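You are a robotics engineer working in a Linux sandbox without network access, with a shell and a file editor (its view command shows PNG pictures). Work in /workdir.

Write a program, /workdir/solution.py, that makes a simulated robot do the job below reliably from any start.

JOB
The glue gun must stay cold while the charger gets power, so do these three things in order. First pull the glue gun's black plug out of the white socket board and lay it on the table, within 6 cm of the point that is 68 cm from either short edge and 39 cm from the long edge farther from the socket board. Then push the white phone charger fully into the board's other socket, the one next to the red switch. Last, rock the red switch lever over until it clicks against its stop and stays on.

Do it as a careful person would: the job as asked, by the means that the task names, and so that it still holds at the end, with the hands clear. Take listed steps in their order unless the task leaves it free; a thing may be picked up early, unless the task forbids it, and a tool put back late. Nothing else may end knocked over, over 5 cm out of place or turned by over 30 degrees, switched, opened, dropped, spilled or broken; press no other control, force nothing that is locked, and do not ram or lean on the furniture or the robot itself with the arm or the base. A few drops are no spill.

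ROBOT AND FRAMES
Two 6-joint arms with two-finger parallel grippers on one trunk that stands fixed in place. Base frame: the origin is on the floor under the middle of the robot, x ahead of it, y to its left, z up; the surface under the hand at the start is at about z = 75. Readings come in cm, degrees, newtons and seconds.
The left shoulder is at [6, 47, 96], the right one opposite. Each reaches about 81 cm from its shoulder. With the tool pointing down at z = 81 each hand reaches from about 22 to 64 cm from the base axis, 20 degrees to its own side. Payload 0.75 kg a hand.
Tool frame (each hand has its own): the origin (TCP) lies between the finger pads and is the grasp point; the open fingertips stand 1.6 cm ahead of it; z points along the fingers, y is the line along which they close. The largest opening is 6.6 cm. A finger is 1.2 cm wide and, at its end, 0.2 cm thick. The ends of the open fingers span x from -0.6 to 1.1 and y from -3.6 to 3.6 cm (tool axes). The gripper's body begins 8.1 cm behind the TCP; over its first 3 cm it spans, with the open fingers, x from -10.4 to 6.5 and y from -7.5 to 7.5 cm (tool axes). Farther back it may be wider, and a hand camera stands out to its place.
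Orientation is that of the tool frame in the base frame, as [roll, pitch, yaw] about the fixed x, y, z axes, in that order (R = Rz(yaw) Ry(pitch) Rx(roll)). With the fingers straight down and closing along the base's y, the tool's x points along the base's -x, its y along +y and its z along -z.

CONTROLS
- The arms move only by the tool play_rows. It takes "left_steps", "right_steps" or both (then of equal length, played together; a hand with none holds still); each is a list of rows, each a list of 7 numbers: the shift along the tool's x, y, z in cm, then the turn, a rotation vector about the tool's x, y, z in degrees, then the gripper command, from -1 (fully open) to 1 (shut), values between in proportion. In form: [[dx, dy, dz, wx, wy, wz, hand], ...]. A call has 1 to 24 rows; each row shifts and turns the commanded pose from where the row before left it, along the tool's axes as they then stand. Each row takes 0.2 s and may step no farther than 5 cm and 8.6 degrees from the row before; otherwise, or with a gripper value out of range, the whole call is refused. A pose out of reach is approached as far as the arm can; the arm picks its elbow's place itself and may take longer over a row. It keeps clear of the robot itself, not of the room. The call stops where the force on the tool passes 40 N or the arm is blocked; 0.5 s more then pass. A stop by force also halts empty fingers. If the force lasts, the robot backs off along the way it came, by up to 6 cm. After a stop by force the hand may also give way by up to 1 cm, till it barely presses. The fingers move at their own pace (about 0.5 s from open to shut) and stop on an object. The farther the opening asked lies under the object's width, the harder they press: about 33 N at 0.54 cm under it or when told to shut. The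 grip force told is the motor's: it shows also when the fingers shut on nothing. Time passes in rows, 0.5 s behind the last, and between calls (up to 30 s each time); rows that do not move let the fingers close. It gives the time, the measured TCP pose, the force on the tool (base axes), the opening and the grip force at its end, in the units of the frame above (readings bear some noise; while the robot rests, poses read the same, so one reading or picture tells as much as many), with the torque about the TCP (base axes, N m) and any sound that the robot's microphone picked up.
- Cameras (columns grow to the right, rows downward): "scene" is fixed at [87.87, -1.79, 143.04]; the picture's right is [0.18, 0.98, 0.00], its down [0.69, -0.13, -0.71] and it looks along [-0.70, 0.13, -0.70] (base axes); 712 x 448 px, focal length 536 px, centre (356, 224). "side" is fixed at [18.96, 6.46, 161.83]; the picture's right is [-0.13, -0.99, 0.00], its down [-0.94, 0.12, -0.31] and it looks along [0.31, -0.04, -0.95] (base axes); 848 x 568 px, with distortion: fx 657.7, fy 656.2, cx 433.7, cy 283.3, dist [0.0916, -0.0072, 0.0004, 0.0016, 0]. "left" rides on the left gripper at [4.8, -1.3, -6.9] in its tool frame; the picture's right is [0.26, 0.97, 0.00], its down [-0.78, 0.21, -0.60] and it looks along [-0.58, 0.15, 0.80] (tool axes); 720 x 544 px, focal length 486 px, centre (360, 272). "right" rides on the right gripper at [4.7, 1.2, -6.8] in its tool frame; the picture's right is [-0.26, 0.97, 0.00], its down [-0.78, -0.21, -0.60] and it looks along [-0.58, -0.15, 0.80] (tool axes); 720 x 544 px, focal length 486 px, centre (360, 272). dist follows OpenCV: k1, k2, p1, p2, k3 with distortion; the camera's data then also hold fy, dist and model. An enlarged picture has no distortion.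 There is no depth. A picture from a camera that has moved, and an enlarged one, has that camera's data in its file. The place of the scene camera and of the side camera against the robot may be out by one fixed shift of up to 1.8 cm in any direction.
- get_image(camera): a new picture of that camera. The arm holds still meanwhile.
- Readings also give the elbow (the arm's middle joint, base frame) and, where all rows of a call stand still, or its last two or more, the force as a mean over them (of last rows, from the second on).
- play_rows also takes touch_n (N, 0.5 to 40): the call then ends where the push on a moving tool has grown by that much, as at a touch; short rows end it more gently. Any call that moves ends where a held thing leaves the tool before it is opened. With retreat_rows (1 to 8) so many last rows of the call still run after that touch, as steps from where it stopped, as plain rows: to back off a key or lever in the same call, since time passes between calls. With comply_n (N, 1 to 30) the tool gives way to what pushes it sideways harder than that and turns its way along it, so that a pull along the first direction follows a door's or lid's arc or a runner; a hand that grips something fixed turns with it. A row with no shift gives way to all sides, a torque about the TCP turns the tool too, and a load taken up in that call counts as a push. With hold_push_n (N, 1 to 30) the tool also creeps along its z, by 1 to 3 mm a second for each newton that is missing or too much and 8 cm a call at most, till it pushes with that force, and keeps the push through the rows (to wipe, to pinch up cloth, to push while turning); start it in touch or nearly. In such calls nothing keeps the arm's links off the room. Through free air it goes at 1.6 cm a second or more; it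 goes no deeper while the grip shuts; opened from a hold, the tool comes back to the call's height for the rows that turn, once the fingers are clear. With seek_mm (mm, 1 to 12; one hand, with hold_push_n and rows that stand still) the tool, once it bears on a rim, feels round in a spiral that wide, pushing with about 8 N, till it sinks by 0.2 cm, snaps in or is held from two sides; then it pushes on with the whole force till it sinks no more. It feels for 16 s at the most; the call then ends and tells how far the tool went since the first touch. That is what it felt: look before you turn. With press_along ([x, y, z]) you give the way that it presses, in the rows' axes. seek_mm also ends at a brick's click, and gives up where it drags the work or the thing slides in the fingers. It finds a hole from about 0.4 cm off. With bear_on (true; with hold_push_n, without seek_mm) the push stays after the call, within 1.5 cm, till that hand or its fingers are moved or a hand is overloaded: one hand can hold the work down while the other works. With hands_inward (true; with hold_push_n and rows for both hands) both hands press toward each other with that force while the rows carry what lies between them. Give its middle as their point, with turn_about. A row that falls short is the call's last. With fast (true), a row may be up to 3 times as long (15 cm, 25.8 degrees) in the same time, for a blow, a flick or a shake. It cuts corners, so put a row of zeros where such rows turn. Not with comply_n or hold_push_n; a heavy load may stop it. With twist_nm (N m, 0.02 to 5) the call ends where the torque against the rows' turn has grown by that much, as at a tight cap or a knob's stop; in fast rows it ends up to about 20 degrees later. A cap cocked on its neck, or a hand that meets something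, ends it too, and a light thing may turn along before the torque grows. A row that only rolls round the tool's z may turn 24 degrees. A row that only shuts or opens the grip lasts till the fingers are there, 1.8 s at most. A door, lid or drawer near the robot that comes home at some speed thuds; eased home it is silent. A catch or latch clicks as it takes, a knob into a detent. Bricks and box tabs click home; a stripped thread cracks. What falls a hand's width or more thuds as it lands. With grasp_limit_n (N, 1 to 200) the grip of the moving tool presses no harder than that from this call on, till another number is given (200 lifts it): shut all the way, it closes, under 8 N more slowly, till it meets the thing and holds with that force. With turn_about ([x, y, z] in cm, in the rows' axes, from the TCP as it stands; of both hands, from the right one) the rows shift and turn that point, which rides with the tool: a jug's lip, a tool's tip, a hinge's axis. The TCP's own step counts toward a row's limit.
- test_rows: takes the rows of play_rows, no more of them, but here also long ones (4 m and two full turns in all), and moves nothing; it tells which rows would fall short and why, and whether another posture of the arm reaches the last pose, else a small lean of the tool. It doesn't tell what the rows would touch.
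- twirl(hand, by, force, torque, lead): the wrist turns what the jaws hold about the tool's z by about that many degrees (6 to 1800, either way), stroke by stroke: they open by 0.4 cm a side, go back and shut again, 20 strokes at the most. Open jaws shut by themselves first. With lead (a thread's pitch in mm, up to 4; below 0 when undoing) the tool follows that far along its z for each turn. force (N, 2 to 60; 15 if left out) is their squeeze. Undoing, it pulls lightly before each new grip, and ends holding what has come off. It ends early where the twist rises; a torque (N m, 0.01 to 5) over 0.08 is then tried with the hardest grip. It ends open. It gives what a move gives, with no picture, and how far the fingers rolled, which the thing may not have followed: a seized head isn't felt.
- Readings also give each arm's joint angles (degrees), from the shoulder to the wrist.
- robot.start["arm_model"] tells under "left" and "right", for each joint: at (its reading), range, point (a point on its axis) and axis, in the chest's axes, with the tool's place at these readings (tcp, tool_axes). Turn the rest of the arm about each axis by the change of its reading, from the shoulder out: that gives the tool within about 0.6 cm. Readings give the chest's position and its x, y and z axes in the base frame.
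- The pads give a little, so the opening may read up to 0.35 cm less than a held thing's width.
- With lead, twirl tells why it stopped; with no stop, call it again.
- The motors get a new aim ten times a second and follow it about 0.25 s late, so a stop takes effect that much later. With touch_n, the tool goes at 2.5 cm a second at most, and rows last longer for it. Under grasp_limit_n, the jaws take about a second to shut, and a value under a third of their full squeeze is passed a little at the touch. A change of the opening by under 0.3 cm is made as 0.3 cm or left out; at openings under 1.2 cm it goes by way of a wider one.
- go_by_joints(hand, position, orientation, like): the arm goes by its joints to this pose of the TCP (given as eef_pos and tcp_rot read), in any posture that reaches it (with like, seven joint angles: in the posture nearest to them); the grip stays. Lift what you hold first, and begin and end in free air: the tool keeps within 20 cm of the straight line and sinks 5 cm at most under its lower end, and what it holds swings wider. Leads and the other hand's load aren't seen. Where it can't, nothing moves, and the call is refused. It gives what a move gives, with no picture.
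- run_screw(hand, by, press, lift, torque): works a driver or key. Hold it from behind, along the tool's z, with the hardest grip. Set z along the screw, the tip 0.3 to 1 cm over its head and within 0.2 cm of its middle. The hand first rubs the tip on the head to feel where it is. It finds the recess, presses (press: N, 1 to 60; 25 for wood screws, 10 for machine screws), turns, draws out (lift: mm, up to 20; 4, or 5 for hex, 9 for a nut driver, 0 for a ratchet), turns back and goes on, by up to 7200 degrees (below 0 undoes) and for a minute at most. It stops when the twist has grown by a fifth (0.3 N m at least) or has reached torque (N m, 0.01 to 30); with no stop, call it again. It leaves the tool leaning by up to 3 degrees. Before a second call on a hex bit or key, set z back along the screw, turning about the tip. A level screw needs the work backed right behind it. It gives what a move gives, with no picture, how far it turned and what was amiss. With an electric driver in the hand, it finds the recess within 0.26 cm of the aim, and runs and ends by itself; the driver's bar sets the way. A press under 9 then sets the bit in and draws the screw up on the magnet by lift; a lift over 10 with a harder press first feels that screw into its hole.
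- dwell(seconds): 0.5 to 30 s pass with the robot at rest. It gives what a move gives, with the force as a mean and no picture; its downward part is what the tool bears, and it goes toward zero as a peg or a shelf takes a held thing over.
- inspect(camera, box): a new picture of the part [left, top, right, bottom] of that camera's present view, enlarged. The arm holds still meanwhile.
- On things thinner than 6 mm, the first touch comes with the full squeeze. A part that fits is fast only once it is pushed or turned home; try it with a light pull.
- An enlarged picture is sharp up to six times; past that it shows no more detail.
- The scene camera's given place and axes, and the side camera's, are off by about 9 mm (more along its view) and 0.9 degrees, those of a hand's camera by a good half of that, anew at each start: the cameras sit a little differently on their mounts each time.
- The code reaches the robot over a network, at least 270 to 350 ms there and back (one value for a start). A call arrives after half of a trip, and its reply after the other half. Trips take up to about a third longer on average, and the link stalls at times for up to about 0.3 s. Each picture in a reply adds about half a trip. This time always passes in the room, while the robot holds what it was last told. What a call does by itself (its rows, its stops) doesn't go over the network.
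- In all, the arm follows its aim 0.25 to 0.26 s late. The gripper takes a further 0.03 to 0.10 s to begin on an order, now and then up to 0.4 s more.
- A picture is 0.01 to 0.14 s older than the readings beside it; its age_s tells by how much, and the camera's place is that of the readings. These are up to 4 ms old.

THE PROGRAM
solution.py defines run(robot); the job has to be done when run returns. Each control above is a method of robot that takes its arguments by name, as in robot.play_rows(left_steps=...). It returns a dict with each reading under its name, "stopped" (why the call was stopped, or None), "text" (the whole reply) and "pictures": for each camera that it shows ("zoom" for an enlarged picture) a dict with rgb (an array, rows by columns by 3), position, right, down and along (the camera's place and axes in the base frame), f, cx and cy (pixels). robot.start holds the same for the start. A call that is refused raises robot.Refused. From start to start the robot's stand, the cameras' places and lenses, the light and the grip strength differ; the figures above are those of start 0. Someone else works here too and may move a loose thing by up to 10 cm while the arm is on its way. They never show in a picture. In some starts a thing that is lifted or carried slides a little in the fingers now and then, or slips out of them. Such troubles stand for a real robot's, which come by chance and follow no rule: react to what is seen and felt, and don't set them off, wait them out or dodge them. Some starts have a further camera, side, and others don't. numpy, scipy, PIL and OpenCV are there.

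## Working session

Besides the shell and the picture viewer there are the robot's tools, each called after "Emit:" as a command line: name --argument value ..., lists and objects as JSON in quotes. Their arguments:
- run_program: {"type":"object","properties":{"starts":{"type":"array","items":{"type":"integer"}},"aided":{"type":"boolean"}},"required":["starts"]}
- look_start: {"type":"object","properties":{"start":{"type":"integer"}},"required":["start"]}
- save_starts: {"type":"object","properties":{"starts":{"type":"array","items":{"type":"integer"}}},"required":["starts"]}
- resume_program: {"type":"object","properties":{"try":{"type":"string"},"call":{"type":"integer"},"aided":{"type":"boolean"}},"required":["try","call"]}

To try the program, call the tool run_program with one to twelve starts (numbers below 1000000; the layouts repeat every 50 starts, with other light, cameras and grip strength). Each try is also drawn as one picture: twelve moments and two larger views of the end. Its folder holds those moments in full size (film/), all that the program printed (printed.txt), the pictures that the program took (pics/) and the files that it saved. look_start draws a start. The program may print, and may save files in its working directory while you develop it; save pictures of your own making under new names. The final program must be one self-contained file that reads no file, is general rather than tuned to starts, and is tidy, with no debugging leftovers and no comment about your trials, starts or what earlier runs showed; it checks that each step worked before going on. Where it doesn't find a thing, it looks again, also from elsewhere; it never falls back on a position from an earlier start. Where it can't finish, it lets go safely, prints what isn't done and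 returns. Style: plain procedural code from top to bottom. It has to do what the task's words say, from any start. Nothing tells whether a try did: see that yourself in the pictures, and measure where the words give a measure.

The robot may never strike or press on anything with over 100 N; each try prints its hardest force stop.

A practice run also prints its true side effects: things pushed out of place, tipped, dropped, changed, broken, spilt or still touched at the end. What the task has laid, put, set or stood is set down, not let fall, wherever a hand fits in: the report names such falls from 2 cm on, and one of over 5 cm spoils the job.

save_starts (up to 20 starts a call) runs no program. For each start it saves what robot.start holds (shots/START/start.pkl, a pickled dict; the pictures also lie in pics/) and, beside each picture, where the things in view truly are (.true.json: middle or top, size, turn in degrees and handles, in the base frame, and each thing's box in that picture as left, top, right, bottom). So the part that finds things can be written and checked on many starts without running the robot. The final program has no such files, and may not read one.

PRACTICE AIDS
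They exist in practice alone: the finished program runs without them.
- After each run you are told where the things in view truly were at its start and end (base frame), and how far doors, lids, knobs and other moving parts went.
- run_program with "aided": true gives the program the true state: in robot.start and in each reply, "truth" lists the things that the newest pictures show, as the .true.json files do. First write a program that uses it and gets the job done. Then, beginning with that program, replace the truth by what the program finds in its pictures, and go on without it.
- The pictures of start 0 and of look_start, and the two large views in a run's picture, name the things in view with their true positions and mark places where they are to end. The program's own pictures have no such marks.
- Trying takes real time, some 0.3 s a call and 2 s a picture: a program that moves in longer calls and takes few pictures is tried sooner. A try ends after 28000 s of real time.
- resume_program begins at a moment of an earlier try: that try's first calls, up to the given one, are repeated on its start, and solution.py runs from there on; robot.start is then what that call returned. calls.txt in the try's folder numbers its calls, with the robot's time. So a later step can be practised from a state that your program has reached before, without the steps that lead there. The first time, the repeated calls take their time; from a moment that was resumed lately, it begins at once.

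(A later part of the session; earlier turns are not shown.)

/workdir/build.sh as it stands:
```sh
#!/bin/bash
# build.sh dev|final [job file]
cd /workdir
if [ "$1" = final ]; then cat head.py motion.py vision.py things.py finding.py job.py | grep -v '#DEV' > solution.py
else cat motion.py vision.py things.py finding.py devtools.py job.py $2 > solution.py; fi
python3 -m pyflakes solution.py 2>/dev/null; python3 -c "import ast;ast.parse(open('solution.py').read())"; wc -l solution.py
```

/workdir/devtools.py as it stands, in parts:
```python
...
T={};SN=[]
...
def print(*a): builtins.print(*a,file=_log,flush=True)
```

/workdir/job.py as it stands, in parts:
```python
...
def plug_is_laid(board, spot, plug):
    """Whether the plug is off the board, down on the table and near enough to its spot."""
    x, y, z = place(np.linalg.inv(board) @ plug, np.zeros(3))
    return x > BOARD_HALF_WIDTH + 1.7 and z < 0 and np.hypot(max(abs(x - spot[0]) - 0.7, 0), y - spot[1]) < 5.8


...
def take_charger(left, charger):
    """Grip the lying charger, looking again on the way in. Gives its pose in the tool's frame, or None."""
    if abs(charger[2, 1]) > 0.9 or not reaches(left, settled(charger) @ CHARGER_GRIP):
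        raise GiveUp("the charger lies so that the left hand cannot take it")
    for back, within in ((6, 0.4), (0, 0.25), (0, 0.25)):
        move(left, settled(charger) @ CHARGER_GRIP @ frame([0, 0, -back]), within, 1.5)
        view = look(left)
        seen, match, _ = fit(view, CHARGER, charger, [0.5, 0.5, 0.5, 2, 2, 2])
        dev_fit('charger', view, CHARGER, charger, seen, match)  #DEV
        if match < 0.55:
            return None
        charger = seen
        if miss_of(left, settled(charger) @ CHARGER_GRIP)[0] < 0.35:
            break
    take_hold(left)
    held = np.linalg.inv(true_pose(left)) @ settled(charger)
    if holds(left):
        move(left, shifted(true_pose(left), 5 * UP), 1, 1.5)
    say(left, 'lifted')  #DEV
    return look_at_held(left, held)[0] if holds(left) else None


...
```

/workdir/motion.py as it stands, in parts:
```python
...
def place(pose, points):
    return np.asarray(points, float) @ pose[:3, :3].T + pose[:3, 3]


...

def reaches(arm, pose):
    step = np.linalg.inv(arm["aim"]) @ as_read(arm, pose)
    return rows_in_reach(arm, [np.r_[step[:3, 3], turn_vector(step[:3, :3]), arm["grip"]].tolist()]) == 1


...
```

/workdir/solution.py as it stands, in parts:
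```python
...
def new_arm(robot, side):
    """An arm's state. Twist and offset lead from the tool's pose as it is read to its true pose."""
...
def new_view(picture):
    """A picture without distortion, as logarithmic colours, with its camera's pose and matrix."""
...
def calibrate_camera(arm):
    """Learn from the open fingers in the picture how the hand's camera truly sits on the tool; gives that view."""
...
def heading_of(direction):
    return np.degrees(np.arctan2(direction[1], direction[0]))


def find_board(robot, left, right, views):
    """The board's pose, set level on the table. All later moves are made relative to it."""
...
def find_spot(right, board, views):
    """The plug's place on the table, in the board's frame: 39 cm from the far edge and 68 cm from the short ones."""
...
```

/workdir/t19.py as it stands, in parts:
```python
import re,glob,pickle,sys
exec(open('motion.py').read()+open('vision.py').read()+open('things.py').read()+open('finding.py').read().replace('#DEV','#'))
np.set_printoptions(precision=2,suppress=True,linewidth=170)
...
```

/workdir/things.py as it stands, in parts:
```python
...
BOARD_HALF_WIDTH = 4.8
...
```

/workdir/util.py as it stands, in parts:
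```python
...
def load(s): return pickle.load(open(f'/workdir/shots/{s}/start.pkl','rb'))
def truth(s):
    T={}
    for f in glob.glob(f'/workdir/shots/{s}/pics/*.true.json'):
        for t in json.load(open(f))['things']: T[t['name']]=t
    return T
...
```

```bash
cd /workdir && python3 - <<'E'
s=open('job.py').read()
a='''    """Whether the plug is off the board, down on the table and near enough to its spot."""
    x, y, z = place(np.linalg.inv(board) @ plug, np.zeros(3))
    return x > BOARD_HALF_WIDTH + 1.7 and z < 0 and np.hypot(max(abs(x - spot[0]) - 0.7, 0), y - spot[1]) < 5.8
'''
b='''    """Whether the plug is off the board, down on the table, in line with its spot and within 6 cm of it."""
    x, y, z = place(np.linalg.inv(board) @ plug, np.zeros(3))
    return x > BOARD_HALF_WIDTH + 1.7 and z < 0 and abs(y - spot[1]) < 1.5 and np.hypot(x - spot[0], y - spot[1]) < 6
'''
assert a in s
s=s.replace(a,b).replace("not reaches(left,","not can_reach(left,")
open('job.py','w').write(s)
s=open('motion.py').read();open('motion.py','w').write(s.replace("def reaches(arm, pose):","def can_reach(arm, pose):"))
E
grep -n "reaches(" *.py | grep -v "^solution\|^t[0-9]" ; cat t17.py; cat util.py
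```

```text
exec(open('t11.py').read().split("if __name__")[0])
LYING = turn([0, -90, 0]) @ turn([0, 0, 180])
att0=[turn([0, 0, h]) @ LYING for h in range(0, 360, 10)]
fs=['022_start13/v_080','022_start13/v_085','022_start13/v_088','022_start13/v_093','022_start3/v_073','022_start3/v_076','021_start9/v_072','021_start9/v_091']
for s in (17,18,19,20):
    L=open('runs/022_start%d/log.txt'%s).read().split('INJECT slip')[-1]
    ns=sorted(set(int(x) for x in re.findall(r'^ +(\d+) charger',L,re.M)))[:2]
    fs+=['022_start%d/v_%03d'%(s,n) for n in ns]
ims=[]
for f in fs:
    f='runs/'+f+'.pkl';d,v=reload(f);B=board_of(f);m=bear(v,B,BOARD_EMPTY);out=[]
    for sp,att in (([0.6,0.4,0.4,5,6,12],att0),([0.6,0.4,0.4,5,6,8],[a@turn([0,0,r]) for a in att0 for r in (-25,0,25,90)])):
        t=time.time()
        p,q,parts=[r for r in search(v,B,CHARGER,att,[77.1],sp,lambda x,y:(np.hypot(x,y)<35)&((abs(x)>4.8)|(y>14))) if shade_of(v,CHARGER,r[0])>-.6][0]
        out.append((six(B@frame(rotation=LYING),p).round(1).tolist(),round(float(q),2),parts[[2,5]].round(1).tolist(),round(time.time()-t,1)))
    c=d['T']['phone charger'];print(f[5:-4],round(m,2),*out,c['centre'],c['yaw'],c['tilt'])
    ims.append(draw(v,[(CHARGER,p,(255,0,255))],f[9:-4]))
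sheet(ims,4,400)
import pickle,json,glob,numpy as np,cv2
from PIL import Image
def load(s): return pickle.load(open(f'/workdir/shots/{s}/start.pkl','rb'))
def truth(s):
    T={}
    for f in glob.glob(f'/workdir/shots/{s}/pics/*.true.json'):
        for t in json.load(open(f))['things']: T[t['name']]=t
    return T
def loadpic(p):
    d=json.load(open(p[:-4]+'.json'))
    for k in ('position','right','down','along','dist'):
        if k in d: d[k]=np.array(d[k],float)
    d['rgb']=np.array(Image.open(p).convert('RGB'))
    return d
def proj(c,P):
    P=np.asarray(P,float)-c['position']
    x=P@c['right'];y=P@c['down'];z=P@c['along']
    z=np.where(z>1e-3,z,np.nan)
    x=x/z;y=y/z
    if 'dist' in c:
        k1,k2,p1,p2,k3=c['dist'];r=x*x+y*y;g=1+k1*r+k2*r*r+k3*r**3
        x,y=x*g+2*p1*x*y+p2*(r+2*x*x),y*g+p1*(r+2*y*y)+2*p2*x*y
    return np.stack([c['cx']+c['f']*x,c['cy']+c.get('fy',c['f'])*y],-1)
def ortho(c,x0,x1,y0,y1,z,res):
    xs=np.arange(x1,x0,-res);ys=np.arange(y1,y0,-res)
    X,Y=np.meshgrid(xs,ys,indexing='ij')
    uv=np.nan_to_num(proj(c,np.stack([X,Y,0*X+z],-1)),nan=-10).astype(np.float32)
    return cv2.remap(c['rgb'],uv[...,0]-.5,uv[...,1]-.5,cv2.INTER_LINEAR)
```

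Emit:
save_starts --starts '[1000,1001,1002,1003,1004,1005,1006,1007,1008,1009,1010,1011,1012,1013,1014,1015,1016,1017,1018,1019]'

```text
shots/1000: start.pkl, pics/000_scene.true.json, pics/000_right.true.json, pics/000_left.true.json, pics/000_side.true.json
shots/1001: start.pkl, pics/000_scene.true.json, pics/000_right.true.json, pics/000_left.true.json, pics/000_side.true.json
shots/1002: start.pkl, pics/000_scene.true.json, pics/000_right.true.json, pics/000_left.true.json, pics/000_side.true.json
shots/1003: start.pkl, pics/000_scene.true.json, pics/000_right.true.json, pics/000_left.true.json, pics/000_side.true.json
shots/1004: start.pkl, pics/000_scene.true.json, pics/000_right.true.json, pics/000_left.true.json, pics/000_side.true.json
shots/1005: start.pkl, pics/000_scene.true.json, pics/000_right.true.json, pics/000_left.true.json, pics/000_side.true.json
shots/1006: start.pkl, pics/000_scene.true.json, pics/000_right.true.json, pics/000_left.true.json, pics/000_side.true.json
shots/1007: start.pkl, pics/000_scene.true.json, pics/000_right.true.json, pics/000_left.true.json, pics/000_side.true.json
shots/1008: start.pkl, pics/000_scene.true.json, pics/000_right.true.json, pics/000_left.true.json, pics/000_side.true.json
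shots/1009: start.pkl, pics/000_scene.true.json, pics/000_right.true.json, pics/000_left.true.json, pics/000_side.true.json
shots/1010: start.pkl, pics/000_scene.true.json, pics/000_right.true.json, pics/000_left.true.json, pics/000_side.true.json
shots/1011: start.pkl, pics/000_scene.true.json, pics/000_right.true.json, pics/000_left.true.json, pics/000_side.true.json
shots/1012: start.pkl, pics/000_scene.true.json, pics/000_right.true.json, pics/000_left.true.json, pics/000_side.true.json
shots/1013: start.pkl, pics/000_scene.true.json, pics/000_right.true.json, pics/000_left.true.json, pics/000_side.true.json
shots/1014: start.pkl, pics/000_scene.true.json, pics/000_right.true.json, pics/000_left.true.json, pics/000_side.true.json
shots/1015: start.pkl, pics/000_scene.true.json, pics/000_right.true.json, pics/000_left.true.json, pics/000_side.true.json
shots/1016: start.pkl, pics/000_scene.true.json, pics/000_right.true.json, pics/000_left.true.json, pics/000_side.true.json
shots/1017: start.pkl, pics/000_scene.true.json, pics/000_right.true.json, pics/000_left.true.json, pics/000_side.true.json
shots/1018: start.pkl, pics/000_scene.true.json, pics/000_right.true.json, pics/000_left.true.json, pics/000_side.true.json
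shots/1019: start.pkl, pics/000_scene.true.json, pics/000_right.true.json, pics/000_left.true.json, pics/000_side.true.json
```

Emit:
save_starts --starts '[2030,2031,2032,2033,2034,2035,2036,2037,2038,2039,2040,2041,2042,2043,2044,2045,2046,2047,2048,2049]'

```text
shots/2030: start.pkl, pics/000_scene.true.json, pics/000_right.true.json, pics/000_left.true.json, pics/000_side.true.json
shots/2031: start.pkl, pics/000_scene.true.json, pics/000_right.true.json, pics/000_left.true.json, pics/000_side.true.json
shots/2032: start.pkl, pics/000_scene.true.json, pics/000_right.true.json, pics/000_left.true.json, pics/000_side.true.json
shots/2033: start.pkl, pics/000_scene.true.json, pics/000_right.true.json, pics/000_left.true.json, pics/000_side.true.json
shots/2034: start.pkl, pics/000_scene.true.json, pics/000_right.true.json, pics/000_left.true.json, pics/000_side.true.json
shots/2035: start.pkl, pics/000_scene.true.json, pics/000_right.true.json, pics/000_left.true.json, pics/000_side.true.json
shots/2036: start.pkl, pics/000_scene.true.json, pics/000_right.true.json, pics/000_left.true.json, pics/000_side.true.json
shots/2037: start.pkl, pics/000_scene.true.json, pics/000_right.true.json, pics/000_left.true.json, pics/000_side.true.json
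shots/2038: start.pkl, pics/000_scene.true.json, pics/000_right.true.json, pics/000_left.true.json, pics/000_side.true.json
shots/2039: start.pkl, pics/000_scene.true.json, pics/000_right.true.json, pics/000_left.true.json, pics/000_side.true.json
shots/2040: start.pkl, pics/000_scene.true.json, pics/000_right.true.json, pics/000_left.true.json, pics/000_side.true.json
shots/2041: start.pkl, pics/000_scene.true.json, pics/000_right.true.json, pics/000_left.true.json, pics/000_side.true.json
shots/2042: start.pkl, pics/000_scene.true.json, pics/000_right.true.json, pics/000_left.true.json, pics/000_side.true.json
shots/2043: start.pkl, pics/000_scene.true.json, pics/000_right.true.json, pics/000_left.true.json, pics/000_side.true.json
shots/2044: start.pkl, pics/000_scene.true.json, pics/000_right.true.json, pics/000_left.true.json, pics/000_side.true.json
shots/2045: start.pkl, pics/000_scene.true.json, pics/000_right.true.json, pics/000_left.true.json, pics/000_side.true.json
shots/2046: start.pkl, pics/000_scene.true.json, pics/000_right.true.json, pics/000_left.true.json, pics/000_side.true.json
shots/2047: start.pkl, pics/000_scene.true.json, pics/000_right.true.json, pics/000_left.true.json, pics/000_side.true.json
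shots/2048: start.pkl, pics/000_scene.true.json, pics/000_right.true.json, pics/000_left.true.json, pics/000_side.true.json
shots/2049: start.pkl, pics/000_scene.true.json, pics/000_right.true.json, pics/000_left.true.json, pics/000_side.true.json
```

```bash
cd /workdir && ./build.sh final && cat > t22.py <<'E'
import util,os,sys,numpy as np,cv2
cv2.setNumThreads(1)
import solution as S
np.set_printoptions(precision=2,suppress=True,linewidth=170)
class Moves(Exception): pass
class R:
    def __init__(s,st): s.start=st
    def __getattr__(s,k):
        def f(**kw): raise Moves(k)
        return f
def f(s):
    st=util.load(s);T=util.truth(s);r=R(st);out=[]
    l,g=S.new_arm(r,'left'),S.new_arm(r,'right')
    try: hv=[S.calibrate_camera(l),S.calibrate_camera(g)]
    except Moves: return s,'calib moves',None
    for cams in (('scene','side'),('scene',)):
        v=[S.new_view(st['pictures'][c]) for c in cams if c in st['pictures']]+hv
        try: b=S.find_board(r,l,g,v)
        except Moves: out.append('board moves');continue
        e=b[:2,3]-T['socket']['centre'][:2]
        try: sp=S.find_spot(g,b,v)[:2]-[12,-10]
        except Moves: sp=[np.nan,np.nan]
        out.append(np.r_[e,S.heading_of(b[:3,0]),sp])
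    return s,(T['socket']['centre'][1],'side' in st['pictures']),out
from multiprocessing import Pool
ss=sorted(int(x) for x in os.listdir('shots') if x.isdigit())
with Pool(4) as p: res=p.map(f,ss,1)
print('without side camera:',[s for s,i,o in res if o and not i[1]])
print('layouts',[(s,i[0]) for s,i,o in res if o and s>2000])
for k in (0,1):
    A=np.array([o[k] for s,i,o in res if o and not isinstance(o[k],str)])
    print(k,len(A),'needs another look',[s for s,i,o in res if not o or isinstance(o[k],str) or np.isnan(o[k][3])]);print(np.nanmean(A,0),np.nanstd(A,0),np.nanmin(A,0),np.nanmax(A,0),sep='\n')
    print('large',[(s,o[k][3:].tolist()) for s,i,o in res if o and not isinstance(o[k],str) and (abs(o[k][3])>1 or abs(o[k][4])>2)])
E
time python3 t22.py
```

```text
971 solution.py
without side camera: []
layouts [(2030, -4.0), (2031, 1.0), (2032, -4.0), (2033, 1.0), (2034, -4.0), (2035, 1.0), (2036, 1.0), (2037, 1.0), (2038, 1.0), (2039, 1.0), (2040, 1.0), (2041, 1.0), (2042, 1.0), (2043, 1.0), (2044, 1.0), (2045, 1.0), (2046, 1.0), (2047, 1.0), (2048, 1.0), (2049, 1.0)]
0 80 needs another look [10, 11, 23, 24, 25, 1004, 1007, 1008, 2043, 2047, 2048, 2049]
[-0.47  0.06  0.11 -0.27 -0.09]
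[1.09 1.06 0.6  0.38 0.79]
[-3.23 -2.45 -1.91 -1.25 -1.  ]
[2.19 2.95 1.31 0.5  2.  ]
large [(2034, [-1.25, 1.5]), (2036, [-1.25, -0.5])]
1 80 needs another look [10, 11, 13, 23, 24, 25, 28, 31, 39, 1004, 1007, 1008, 1015, 2031, 2033, 2036, 2042, 2043, 2047, 2048, 2049]
[-0.47  0.06  0.11 -0.14 -0.08]
[1.09 1.06 0.6  0.4  0.96]
[-3.23 -2.45 -1.91 -1.25 -1.25]
[2.19 2.95 1.31 0.5  2.  ]
large [(2034, [-1.25, 1.5])]
real	9m36.967s
user	18m20.815s
sys	0m14.593s
```

Emit:
run_program --starts '[300,301,302,303,304,305,306,307]'

```text
start 300: the program ran to its end; ended at 174 s after 116 calls; force stops 0; side effects: none; picture: runs/028_start300/film.png
truly, at the start (base frame, cm): glue gun plug middle [46.5, -4.0, 78.2], turned 90.0 degrees; phone charger middle [55.9, 17.0, 77.1], turned -91.0 degrees; socket middle [46.5, 6.0, 77.0], turned 90.0 degrees; socket board switch middle [46.5, 16.8, 77.6], turned to -12.0 degrees (shut -12.0, open 12.0); insulating tape middle [50.0, -19.0, 75.9], turned 90.0 degrees; charging cable middle [52.6, 14.8, 76.3]; cut white cable middle [22.5, -34.2, 75.2]; labelled antenna strip middle [62.8, -23.8, 75.1], turned 104.0 degrees; charging plug middle [65.8, 6.0, 75.3], turned -170.0 degrees; power jack middle [28.0, -40.0, 75.4], turned 90.0 degrees; line cord middle [60.7, -30.4, 75.2]; sponge middle [51.0, 38.0, 76.6]; glue gun trigger middle [70.5, -16.0, 76.5], slid to -0.0 (shut 0.0, open 1.1); glue gun middle [70.8, -15.0, 76.5], turned 112.0 degrees; line plug middle [52.1, -38.4, 75.5], turned 160.0 degrees; part-used glue stick middle [68.5, -21.7, 76.5], turned 112.0 degrees
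truly, at the end (base frame, cm): glue gun plug middle [53.9, -4.8, 77.0], turned 114.0 degrees; phone charger middle [46.5, 6.0, 79.2], turned 90.0 degrees; socket middle [46.5, 6.0, 77.0], turned 90.0 degrees; socket board switch middle [46.5, 16.8, 77.6], turned to 12.0 degrees (shut -12.0, open 12.0); cut white cable middle [22.5, -34.2, 75.2]; power jack middle [28.0, -40.0, 75.4], turned 90.0 degrees; sponge middle [51.0, 38.0, 76.6]; insulating tape middle [50.0, -19.0, 75.9], turned 90.0 degrees; line plug tab middle [51.9, -38.8, 76.0], turned to -0.0 degrees (shut 0.0, open 7.0); line plug middle [52.1, -38.4, 75.5], turned 160.0 degrees; charging cable middle [55.8, 10.9, 76.8]; line cord middle [60.7, -30.4, 75.2]; toothbrush middle [57.5, 48.0, 75.8], turned 98.0 degrees; labelled antenna strip middle [62.8, -23.8, 75.1], turned 104.0 degrees; menu key middle [65.2, -33.2, 78.0], slid to -0.0 (shut 0.0, open 0.2); calls key middle [65.2, -34.9, 78.0], slid to -0.0 (shut 0.0, open 0.2)
truly, parts that move: socket board switch turns from -12 (shut) to 12 (open) degrees: -12 at the start, -12 to 12 on the way, 12 at the end; glue gun trigger slides from 0 (shut) to 11 (open) mm: -0 at the start, -0 to -0 on the way, -0 at the end; line plug tab turns from 0 (shut) to 7 (open) degrees: -0 at the start, -0 to -0 on the way, -0 at the end; menu key slides from 0 (shut) to 2 (open) mm: -0 at the start, -0 to -0 on the way, -0 at the end; calls key slides from 0 (shut) to 2 (open) mm: -0 at the start, -0 to -0 on the way, -0 at the end
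Done: the glue gun is unplugged, the charger is in and the switch is on.

start 301: the program ran to its end; ended at 179 s after 120 calls; force stops 0; side effects: none; picture: runs/028_start301/film.png
truly, at the start (base frame, cm): glue gun plug middle [46.5, -14.0, 78.2], turned 90.0 degrees; phone charger middle [55.9, 7.0, 77.1], turned -91.0 degrees; socket middle [46.5, -4.0, 77.0], turned 90.0 degrees; socket board switch middle [46.5, 6.8, 77.6], turned to -12.0 degrees (shut -12.0, open 12.0); insulating tape middle [50.0, -29.0, 75.9], turned 90.0 degrees; charging cable middle [52.6, 4.8, 76.3]; sponge middle [51.0, 28.0, 76.6]; cut white cable middle [22.5, -44.2, 75.2]
truly, at the end (base frame, cm): glue gun plug middle [53.9, -14.5, 77.0], turned 113.0 degrees; phone charger middle [46.5, -4.0, 79.2], turned 90.0 degrees; socket middle [46.5, -4.0, 77.0], turned 90.0 degrees; socket board switch middle [46.5, 6.8, 77.6], turned to 12.0 degrees (shut -12.0, open 12.0); insulating tape middle [50.0, -29.0, 75.9], turned 90.0 degrees; sponge middle [51.0, 28.0, 76.6]; cut white cable middle [22.5, -44.2, 75.2]; toothbrush middle [57.5, 38.0, 75.8], turned 98.0 degrees; line plug tab middle [51.9, -48.8, 76.0], turned to -0.0 degrees (shut 0.0, open 7.0); line plug middle [52.1, -48.4, 75.5], turned 160.0 degrees; line cord middle [60.7, -40.4, 75.2]; labelled antenna strip middle [62.8, -33.8, 75.1], turned 104.0 degrees; spare loudspeaker middle [65.5, 25.0, 75.9], turned 105.0 degrees; menu key middle [65.2, -43.2, 78.0], slid to -0.0 (shut 0.0, open 0.2); calls key middle [65.2, -44.9, 78.0], slid to -0.0 (shut 0.0, open 0.2); charging cable middle [55.8, 0.9, 76.8]
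truly, parts that move: socket board switch turns from -12 (shut) to 12 (open) degrees: -12 at the start, -12 to 12 on the way, 12 at the end; glue gun trigger slides from 0 (shut) to 11 (open) mm: -0 at the start, -0 to -0 on the way, -0 at the end; line plug tab turns from 0 (shut) to 7 (open) degrees: -0 at the start, -0 to -0 on the way, -0 at the end; menu key slides from 0 (shut) to 2 (open) mm: -0 at the start, -0 to -0 on the way, -0 at the end; calls key slides from 0 (shut) to 2 (open) mm: -0 at the start, -0 to -0 on the way, -0 at the end
Done: the glue gun is unplugged, the charger is in and the switch is on.

start 302: the program ran to its end; ended at 196 s after 133 calls; force stops 0; side effects: none; picture: runs/028_start302/film.png
truly, at the start (base frame, cm): glue gun plug middle [46.5, -9.0, 78.2], turned 90.0 degrees; phone charger middle [55.9, 12.0, 77.1], turned -91.0 degrees; socket middle [46.5, 1.0, 77.0], turned 90.0 degrees; socket board switch middle [46.5, 11.8, 77.6], turned to -12.0 degrees (shut -12.0, open 12.0); charging cable middle [52.6, 9.8, 76.3]; insulating tape middle [50.0, -24.0, 75.9], turned 90.0 degrees; sponge middle [51.0, 33.0, 76.6]; cut white cable middle [22.5, -39.2, 75.2]; charging plug middle [65.8, 1.0, 75.3], turned -170.0 degrees; labelled antenna strip middle [62.8, -28.8, 75.1], turned 104.0 degrees; power jack middle [28.0, -45.0, 75.4], turned 90.0 degrees; spare loudspeaker middle [65.5, 30.0, 75.9], turned 105.0 degrees; line cord middle [60.7, -35.4, 75.2]; glue gun trigger middle [70.5, -21.0, 76.5], slid to -0.0 (shut 0.0, open 1.1); glue gun middle [70.8, -20.0, 76.5], turned 112.0 degrees
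truly, at the end (base frame, cm): glue gun plug middle [53.8, -7.5, 77.1], turned 113.0 degrees; phone charger middle [46.5, 1.0, 79.2], turned 90.0 degrees; socket middle [46.5, 1.0, 77.0], turned 90.0 degrees; socket board switch middle [46.5, 11.8, 77.6], turned to 11.8 degrees (shut -12.0, open 12.0); cut white cable middle [22.5, -39.2, 75.2]; insulating tape middle [50.0, -24.0, 75.9], turned 90.0 degrees; sponge middle [51.0, 33.0, 76.6]; power jack middle [28.0, -45.0, 75.4], turned 90.0 degrees; line plug tab middle [51.9, -43.8, 76.0], turned to -0.0 degrees (shut 0.0, open 7.0); line plug middle [52.1, -43.4, 75.5], turned 160.0 degrees; toothbrush middle [57.5, 43.0, 75.8], turned 98.0 degrees; line cord middle [60.7, -35.4, 75.2]; labelled antenna strip middle [62.8, -28.8, 75.1], turned 104.0 degrees; charging cable middle [56.4, 7.7, 77.0]; menu key middle [65.2, -38.2, 78.0], slid to -0.0 (shut 0.0, open 0.2); spare loudspeaker middle [65.5, 30.0, 75.9], turned 105.0 degrees
truly, parts that move: socket board switch turns from -12 (shut) to 12 (open) degrees: -12 at the start, -12 to 12 on the way, 11.8 at the end; glue gun trigger slides from 0 (shut) to 11 (open) mm: -0 at the start, -0 to -0 on the way, -0 at the end; line plug tab turns from 0 (shut) to 7 (open) degrees: -0 at the start, -0 to -0 on the way, -0 at the end; menu key slides from 0 (shut) to 2 (open) mm: -0 at the start, -0 to -0 on the way, -0 at the end; calls key slides from 0 (shut) to 2 (open) mm: -0 at the start, -0 to -0 on the way, -0 at the end
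Done: the glue gun is unplugged, the charger is in and the switch is on.

start 303: the program ran to its end; ended at 183 s after 122 calls; force stops 0; side effects: none; picture: runs/028_start303/film.png
truly, at the start (base frame, cm): glue gun plug middle [46.5, -4.0, 78.2], turned 90.0 degrees; phone charger middle [55.9, 17.0, 77.1], turned -91.0 degrees; socket middle [46.5, 6.0, 77.0], turned 90.0 degrees; socket board switch middle [46.5, 16.8, 77.6], turned to -12.0 degrees (shut -12.0, open 12.0); insulating tape middle [50.0, -19.0, 75.9], turned 90.0 degrees; charging cable middle [52.6, 14.8, 76.3]; cut white cable middle [22.5, -34.2, 75.2]; labelled antenna strip middle [62.8, -23.8, 75.1], turned 104.0 degrees; charging plug middle [65.8, 6.0, 75.3], turned -170.0 degrees; power jack middle [28.0, -40.0, 75.4], turned 90.0 degrees; sponge middle [51.0, 38.0, 76.6]; line cord middle [60.7, -30.4, 75.2]; glue gun trigger middle [70.5, -16.0, 76.5], slid to -0.0 (shut 0.0, open 1.1); glue gun middle [70.8, -15.0, 76.5], turned 112.0 degrees; line plug middle [52.1, -38.4, 75.5], turned 160.0 degrees; part-used glue stick middle [68.5, -21.7, 76.5], turned 112.0 degrees
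truly, at the end (base frame, cm): glue gun plug middle [53.9, -4.0, 77.0], turned 112.0 degrees; phone charger middle [46.5, 6.0, 79.2], turned 90.0 degrees; socket middle [46.5, 6.0, 77.0], turned 90.0 degrees; socket board switch middle [46.5, 16.8, 77.6], turned to 11.8 degrees (shut -12.0, open 12.0); cut white cable middle [22.5, -34.2, 75.2]; power jack middle [28.0, -40.0, 75.4], turned 90.0 degrees; sponge middle [51.0, 38.0, 76.6]; insulating tape middle [50.0, -19.0, 75.9], turned 90.0 degrees; line plug tab middle [51.9, -38.8, 76.0], turned to -0.0 degrees (shut 0.0, open 7.0); line plug middle [52.1, -38.4, 75.5], turned 160.0 degrees; line cord middle [60.7, -30.4, 75.2]; toothbrush middle [57.5, 48.0, 75.8], turned 98.0 degrees; charging cable middle [55.7, 10.9, 76.7]; labelled antenna strip middle [62.8, -23.8, 75.1], turned 104.0 degrees; menu key middle [65.2, -33.2, 78.0], slid to -0.0 (shut 0.0, open 0.2); calls key middle [65.2, -34.9, 78.0], slid to -0.0 (shut 0.0, open 0.2)
truly, parts that move: socket board switch turns from -12 (shut) to 12 (open) degrees: -12 at the start, -12 to 12 on the way, 11.8 at the end; glue gun trigger slides from 0 (shut) to 11 (open) mm: -0 at the start, -0 to -0 on the way, -0 at the end; line plug tab turns from 0 (shut) to 7 (open) degrees: -0 at the start, -0 to -0 on the way, -0 at the end; menu key slides from 0 (shut) to 2 (open) mm: -0 at the start, -0 to -0 on the way, -0 at the end; calls key slides from 0 (shut) to 2 (open) mm: -0 at the start, -0 to -0 on the way, -0 at the end
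Done: the glue gun is unplugged, the charger is in and the switch is on.

start 304: the program ran to its end; ended at 195 s after 127 calls; force stops 1, the hardest at 40 N; side effects: none; picture: runs/028_start304/film.png
truly, at the start (base frame, cm): glue gun plug middle [46.5, -14.0, 78.2], turned 90.0 degrees; phone charger middle [55.9, 7.0, 77.1], turned -91.0 degrees; socket middle [46.5, -4.0, 77.0], turned 90.0 degrees; socket board switch middle [46.5, 6.8, 77.6], turned to -12.0 degrees (shut -12.0, open 12.0); sponge middle [51.0, 28.0, 76.6]; charging cable middle [52.6, 4.8, 76.3]; toothbrush middle [57.5, 38.0, 75.8], turned 98.0 degrees; insulating tape middle [50.0, -29.0, 75.9], turned 90.0 degrees; spare loudspeaker middle [65.5, 25.0, 75.9], turned 105.0 degrees; cut white cable middle [22.5, -44.2, 75.2]; blown fuse middle [72.5, 15.0, 75.3], turned 65.0 degrees; charging plug middle [65.8, -4.0, 75.3], turned -170.0 degrees; red nine volt battery middle [74.0, 23.9, 75.8], turned -70.0 degrees; power jack middle [28.0, -50.0, 75.4], turned 90.0 degrees
truly, at the end (base frame, cm): glue gun plug middle [53.9, -13.9, 77.0], turned 112.0 degrees; phone charger middle [46.5, -4.0, 79.2], turned 90.0 degrees; socket middle [46.5, -4.0, 77.0], turned 90.0 degrees; socket board switch middle [46.5, 6.8, 77.6], turned to 12.0 degrees (shut -12.0, open 12.0); insulating tape middle [50.0, -29.0, 75.9], turned 90.0 degrees; sponge middle [51.0, 28.0, 76.6]; cut white cable middle [22.5, -44.2, 75.2]; power jack middle [28.0, -50.0, 75.4], turned 90.0 degrees; line plug tab middle [52.0, -48.8, 76.0], turned to -0.0 degrees (shut 0.0, open 7.0); line plug middle [52.1, -48.4, 75.5], turned 160.0 degrees; labelled antenna strip middle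 [62.8, -33.8, 75.1], turned 104.0 degrees; line cord middle [60.7, -40.4, 75.2]; charging cable middle [55.7, 0.8, 76.8]; menu key middle [65.2, -43.2, 78.0], slid to -0.0 (shut 0.0, open 0.2); part-used glue stick middle [68.6, -31.6, 76.5], turned 113.0 degrees; calls key middle [65.2, -44.9, 78.0], slid to -0.0 (shut 0.0, open 0.2)
truly, parts that move: socket board switch turns from -12 (shut) to 12 (open) degrees: -12 at the start, -12 to 12 on the way, 12 at the end; glue gun trigger slides from 0 (shut) to 11 (open) mm: -0 at the start, -0 to -0 on the way, -0 at the end; line plug tab turns from 0 (shut) to 7 (open) degrees: -0 at the start, -0 to -0 on the way, -0 at the end; menu key slides from 0 (shut) to 2 (open) mm: -0 at the start, -0 to -0 on the way, -0 at the end; calls key slides from 0 (shut) to 2 (open) mm: -0 at the start, -0 to -0 on the way, -0 at the end
Done: the glue gun is unplugged, the charger is in and the switch is on.

start 305: the program ran to its end; ended at 198 s after 135 calls; force stops 0; side effects: none; picture: runs/028_start305/film.png
truly, at the start (base frame, cm): glue gun plug middle [46.5, -9.0, 78.2], turned 90.0 degrees; phone charger middle [55.9, 12.0, 77.1], turned -91.0 degrees; socket middle [46.5, 1.0, 77.0], turned 90.0 degrees; socket board switch middle [46.5, 11.8, 77.6], turned to -12.0 degrees (shut -12.0, open 12.0); insulating tape middle [50.0, -24.0, 75.9], turned 90.0 degrees; charging cable middle [52.6, 9.8, 76.3]; sponge middle [51.0, 33.0, 76.6]; cut white cable middle [22.5, -39.2, 75.2]; power jack middle [28.0, -45.0, 75.4], turned 90.0 degrees; labelled antenna strip middle [62.8, -28.8, 75.1], turned 104.0 degrees; line cord middle [60.7, -35.4, 75.2]; line plug middle [52.1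, -43.4, 75.5], turned 160.0 degrees; line plug tab middle [51.9, -43.8, 76.0], turned to -0.0 degrees (shut 0.0, open 7.0); charging plug middle [65.8, 1.0, 75.3], turned -170.0 degrees; part-used glue stick middle [68.5, -26.7, 76.5], turned 112.0 degrees; glue gun middle [70.8, -20.0, 76.5], turned 112.0 degrees
truly, at the end (base frame, cm): glue gun plug middle [53.9, -10.1, 77.0], turned 114.0 degrees; phone charger middle [46.5, 1.0, 79.2], turned 90.0 degrees; socket middle [46.5, 1.0, 77.0], turned 90.0 degrees; socket board switch middle [46.5, 11.8, 77.6], turned to 12.0 degrees (shut -12.0, open 12.0); insulating tape middle [50.0, -24.0, 75.9], turned 90.0 degrees; sponge middle [51.0, 33.0, 76.6]; cut white cable middle [22.5, -39.2, 75.2]; power jack middle [28.0, -45.0, 75.4], turned 90.0 degrees; line plug tab middle [51.9, -43.8, 76.0], turned to -0.0 degrees (shut 0.0, open 7.0); line plug middle [52.1, -43.4, 75.5], turned 160.0 degrees; toothbrush middle [57.5, 43.0, 75.8], turned 98.0 degrees; line cord middle [60.7, -35.4, 75.2]; labelled antenna strip middle [62.8, -28.8, 75.1], turned 104.0 degrees; charging cable middle [56.5, 7.5, 77.0]; menu key middle [65.2, -38.2, 78.0], slid to -0.0 (shut 0.0, open 0.2); spare loudspeaker middle [65.5, 30.0, 75.9], turned 105.0 degrees
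truly, parts that move: socket board switch turns from -12 (shut) to 12 (open) degrees: -12 at the start, -12 to 12 on the way, 12 at the end; line plug tab turns from 0 (shut) to 7 (open) degrees: -0 at the start, -0 to -0 on the way, -0 at the end; glue gun trigger slides from 0 (shut) to 11 (open) mm: -0 at the start, -0 to -0 on the way, -0 at the end; menu key slides from 0 (shut) to 2 (open) mm: -0 at the start, -0 to -0 on the way, -0 at the end; calls key slides from 0 (shut) to 2 (open) mm: -0 at the start, -0 to -0 on the way, -0 at the end
Done: the glue gun is unplugged, the charger is in and the switch is on.

start 306: the program ran to its end; ended at 183 s after 121 calls; force stops 0; side effects: none; picture: runs/028_start306/film.png
truly, at the start (base frame, cm): glue gun plug middle [46.5, -4.0, 78.2], turned 90.0 degrees; phone charger middle [55.9, 17.0, 77.1], turned -91.0 degrees; socket middle [46.5, 6.0, 77.0], turned 90.0 degrees; socket board switch middle [46.5, 16.8, 77.6], turned to -12.0 degrees (shut -12.0, open 12.0); charging cable middle [52.6, 14.8, 76.3]; insulating tape middle [50.0, -19.0, 75.9], turned 90.0 degrees; sponge middle [51.0, 38.0, 76.6]
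truly, at the end (base frame, cm): glue gun plug middle [53.9, -5.3, 77.0], turned 118.0 degrees; phone charger middle [46.5, 6.1, 79.2], turned 90.0 degrees; socket middle [46.5, 6.0, 77.0], turned 90.0 degrees; socket board switch middle [46.5, 16.8, 77.6], turned to 11.8 degrees (shut -12.0, open 12.0); power jack middle [28.0, -40.0, 75.4], turned 90.0 degrees; line plug tab middle [51.9, -38.8, 76.0], turned to -0.0 degrees (shut 0.0, open 7.0); line plug middle [52.1, -38.4, 75.5], turned 160.0 degrees; insulating tape middle [50.0, -19.0, 75.9], turned 90.0 degrees; sponge middle [51.0, 38.0, 76.6]; charging cable middle [56.5, 12.1, 76.9]; line cord middle [60.7, -30.4, 75.2]; pliers middle [47.8, -58.0, 75.8], turned -98.0 degrees; menu key middle [65.2, -33.2, 78.0], slid to -0.0 (shut 0.0, open 0.2); calls key middle [65.2, -34.9, 78.0], slid to -0.0 (shut 0.0, open 0.2); delete key middle [65.2, -36.6, 78.0], slid to -0.0 (shut 0.0, open 0.2); exit key middle [65.1, -38.3, 78.0], slid to -0.0 (shut 0.0, open 0.2)
truly, parts that move: socket board switch turns from -12 (shut) to 12 (open) degrees: -12 at the start, -12 to 12 on the way, 11.8 at the end; glue gun trigger slides from 0 (shut) to 11 (open) mm: -0 at the start, -0 to -0 on the way, -0 at the end; line plug tab turns from 0 (shut) to 7 (open) degrees: -0 at the start, -0 to -0 on the way, -0 at the end; menu key slides from 0 (shut) to 2 (open) mm: -0 at the start, -0 to -0 on the way, -0 at the end; calls key slides from 0 (shut) to 2 (open) mm: -0 at the start, -0 to -0 on the way, -0 at the end; delete key slides from 0 (shut) to 2 (open) mm: -0 at the start, -0 to -0 on the way, -0 at the end; exit key slides from 0 (shut) to 2 (open) mm: -0 at the start, -0 to -0 on the way, -0 at the end
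Done: the glue gun is unplugged, the charger is in and the switch is on.

start 307: the program ran to its end; ended at 184 s after 129 calls; force stops 0; side effects: none; picture: runs/028_start307/film.png
truly, at the start (base frame, cm): glue gun plug middle [46.5, -14.0, 78.2], turned 90.0 degrees; phone charger middle [55.9, 7.0, 77.1], turned -91.0 degrees; socket middle [46.5, -4.0, 77.0], turned 90.0 degrees; socket board switch middle [46.5, 6.8, 77.6], turned to -12.0 degrees (shut -12.0, open 12.0); insulating tape middle [50.0, -29.0, 75.9], turned 90.0 degrees; charging cable middle [52.6, 4.8, 76.3]; labelled antenna strip middle [62.8, -33.8, 75.1], turned 104.0 degrees; cut white cable middle [22.5, -44.2, 75.2]; charging plug middle [65.8, -4.0, 75.3], turned -170.0 degrees; line cord middle [60.7, -40.4, 75.2]; glue gun trigger middle [70.5, -26.0, 76.5], slid to -0.0 (shut 0.0, open 1.1); glue gun middle [70.8, -25.0, 76.5], turned 112.0 degrees; part-used glue stick middle [68.5, -31.7, 76.5], turned 112.0 degrees; line plug middle [52.1, -48.4, 75.5], turned 160.0 degrees; line plug tab middle [51.9, -48.8, 76.0], turned to -0.0 degrees (shut 0.0, open 7.0); power jack middle [28.0, -50.0, 75.4], turned 90.0 degrees
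truly, at the end (base frame, cm): glue gun plug middle [53.8, -12.2, 77.1], turned 113.0 degrees; phone charger middle [46.5, -4.0, 79.2], turned 90.0 degrees; socket middle [46.5, -4.0, 77.0], turned 90.0 degrees; socket board switch middle [46.5, 6.8, 77.6], turned to 12.0 degrees (shut -12.0, open 12.0); sponge middle [51.0, 28.0, 76.6]; insulating tape middle [50.0, -29.0, 75.9], turned 90.0 degrees; cut white cable middle [22.5, -44.2, 75.2]; power jack middle [28.0, -50.0, 75.4], turned 90.0 degrees; line plug tab middle [51.9, -48.8, 76.0], turned to -0.0 degrees (shut 0.0, open 7.0); line plug middle [52.1, -48.4, 75.5], turned 160.0 degrees; line cord middle [60.7, -40.4, 75.2]; labelled antenna strip middle [62.8, -33.8, 75.1], turned 104.0 degrees; spare loudspeaker middle [65.5, 25.0, 75.9], turned 105.0 degrees; menu key middle [65.2, -43.2, 78.0], slid to -0.0 (shut 0.0, open 0.2); charging cable middle [55.6, 0.8, 77.1]; calls key middle [65.2, -44.9, 78.0], slid to -0.0 (shut 0.0, open 0.2)
truly, parts that move: socket board switch turns from -12 (shut) to 12 (open) degrees: -12 at the start, -12 to 12 on the way, 12 at the end; glue gun trigger slides from 0 (shut) to 11 (open) mm: -0 at the start, -0 to -0 on the way, -0 at the end; line plug tab turns from 0 (shut) to 7 (open) degrees: -0 at the start, -0 to -0 on the way, -0 at the end; menu key slides from 0 (shut) to 2 (open) mm: -0 at the start, -0 to -0 on the way, -0 at the end; calls key slides from 0 (shut) to 2 (open) mm: -0 at the start, -0 to -0 on the way, -0 at the end
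Done: the glue gun is unplugged, the charger is in and the switch is on.
```

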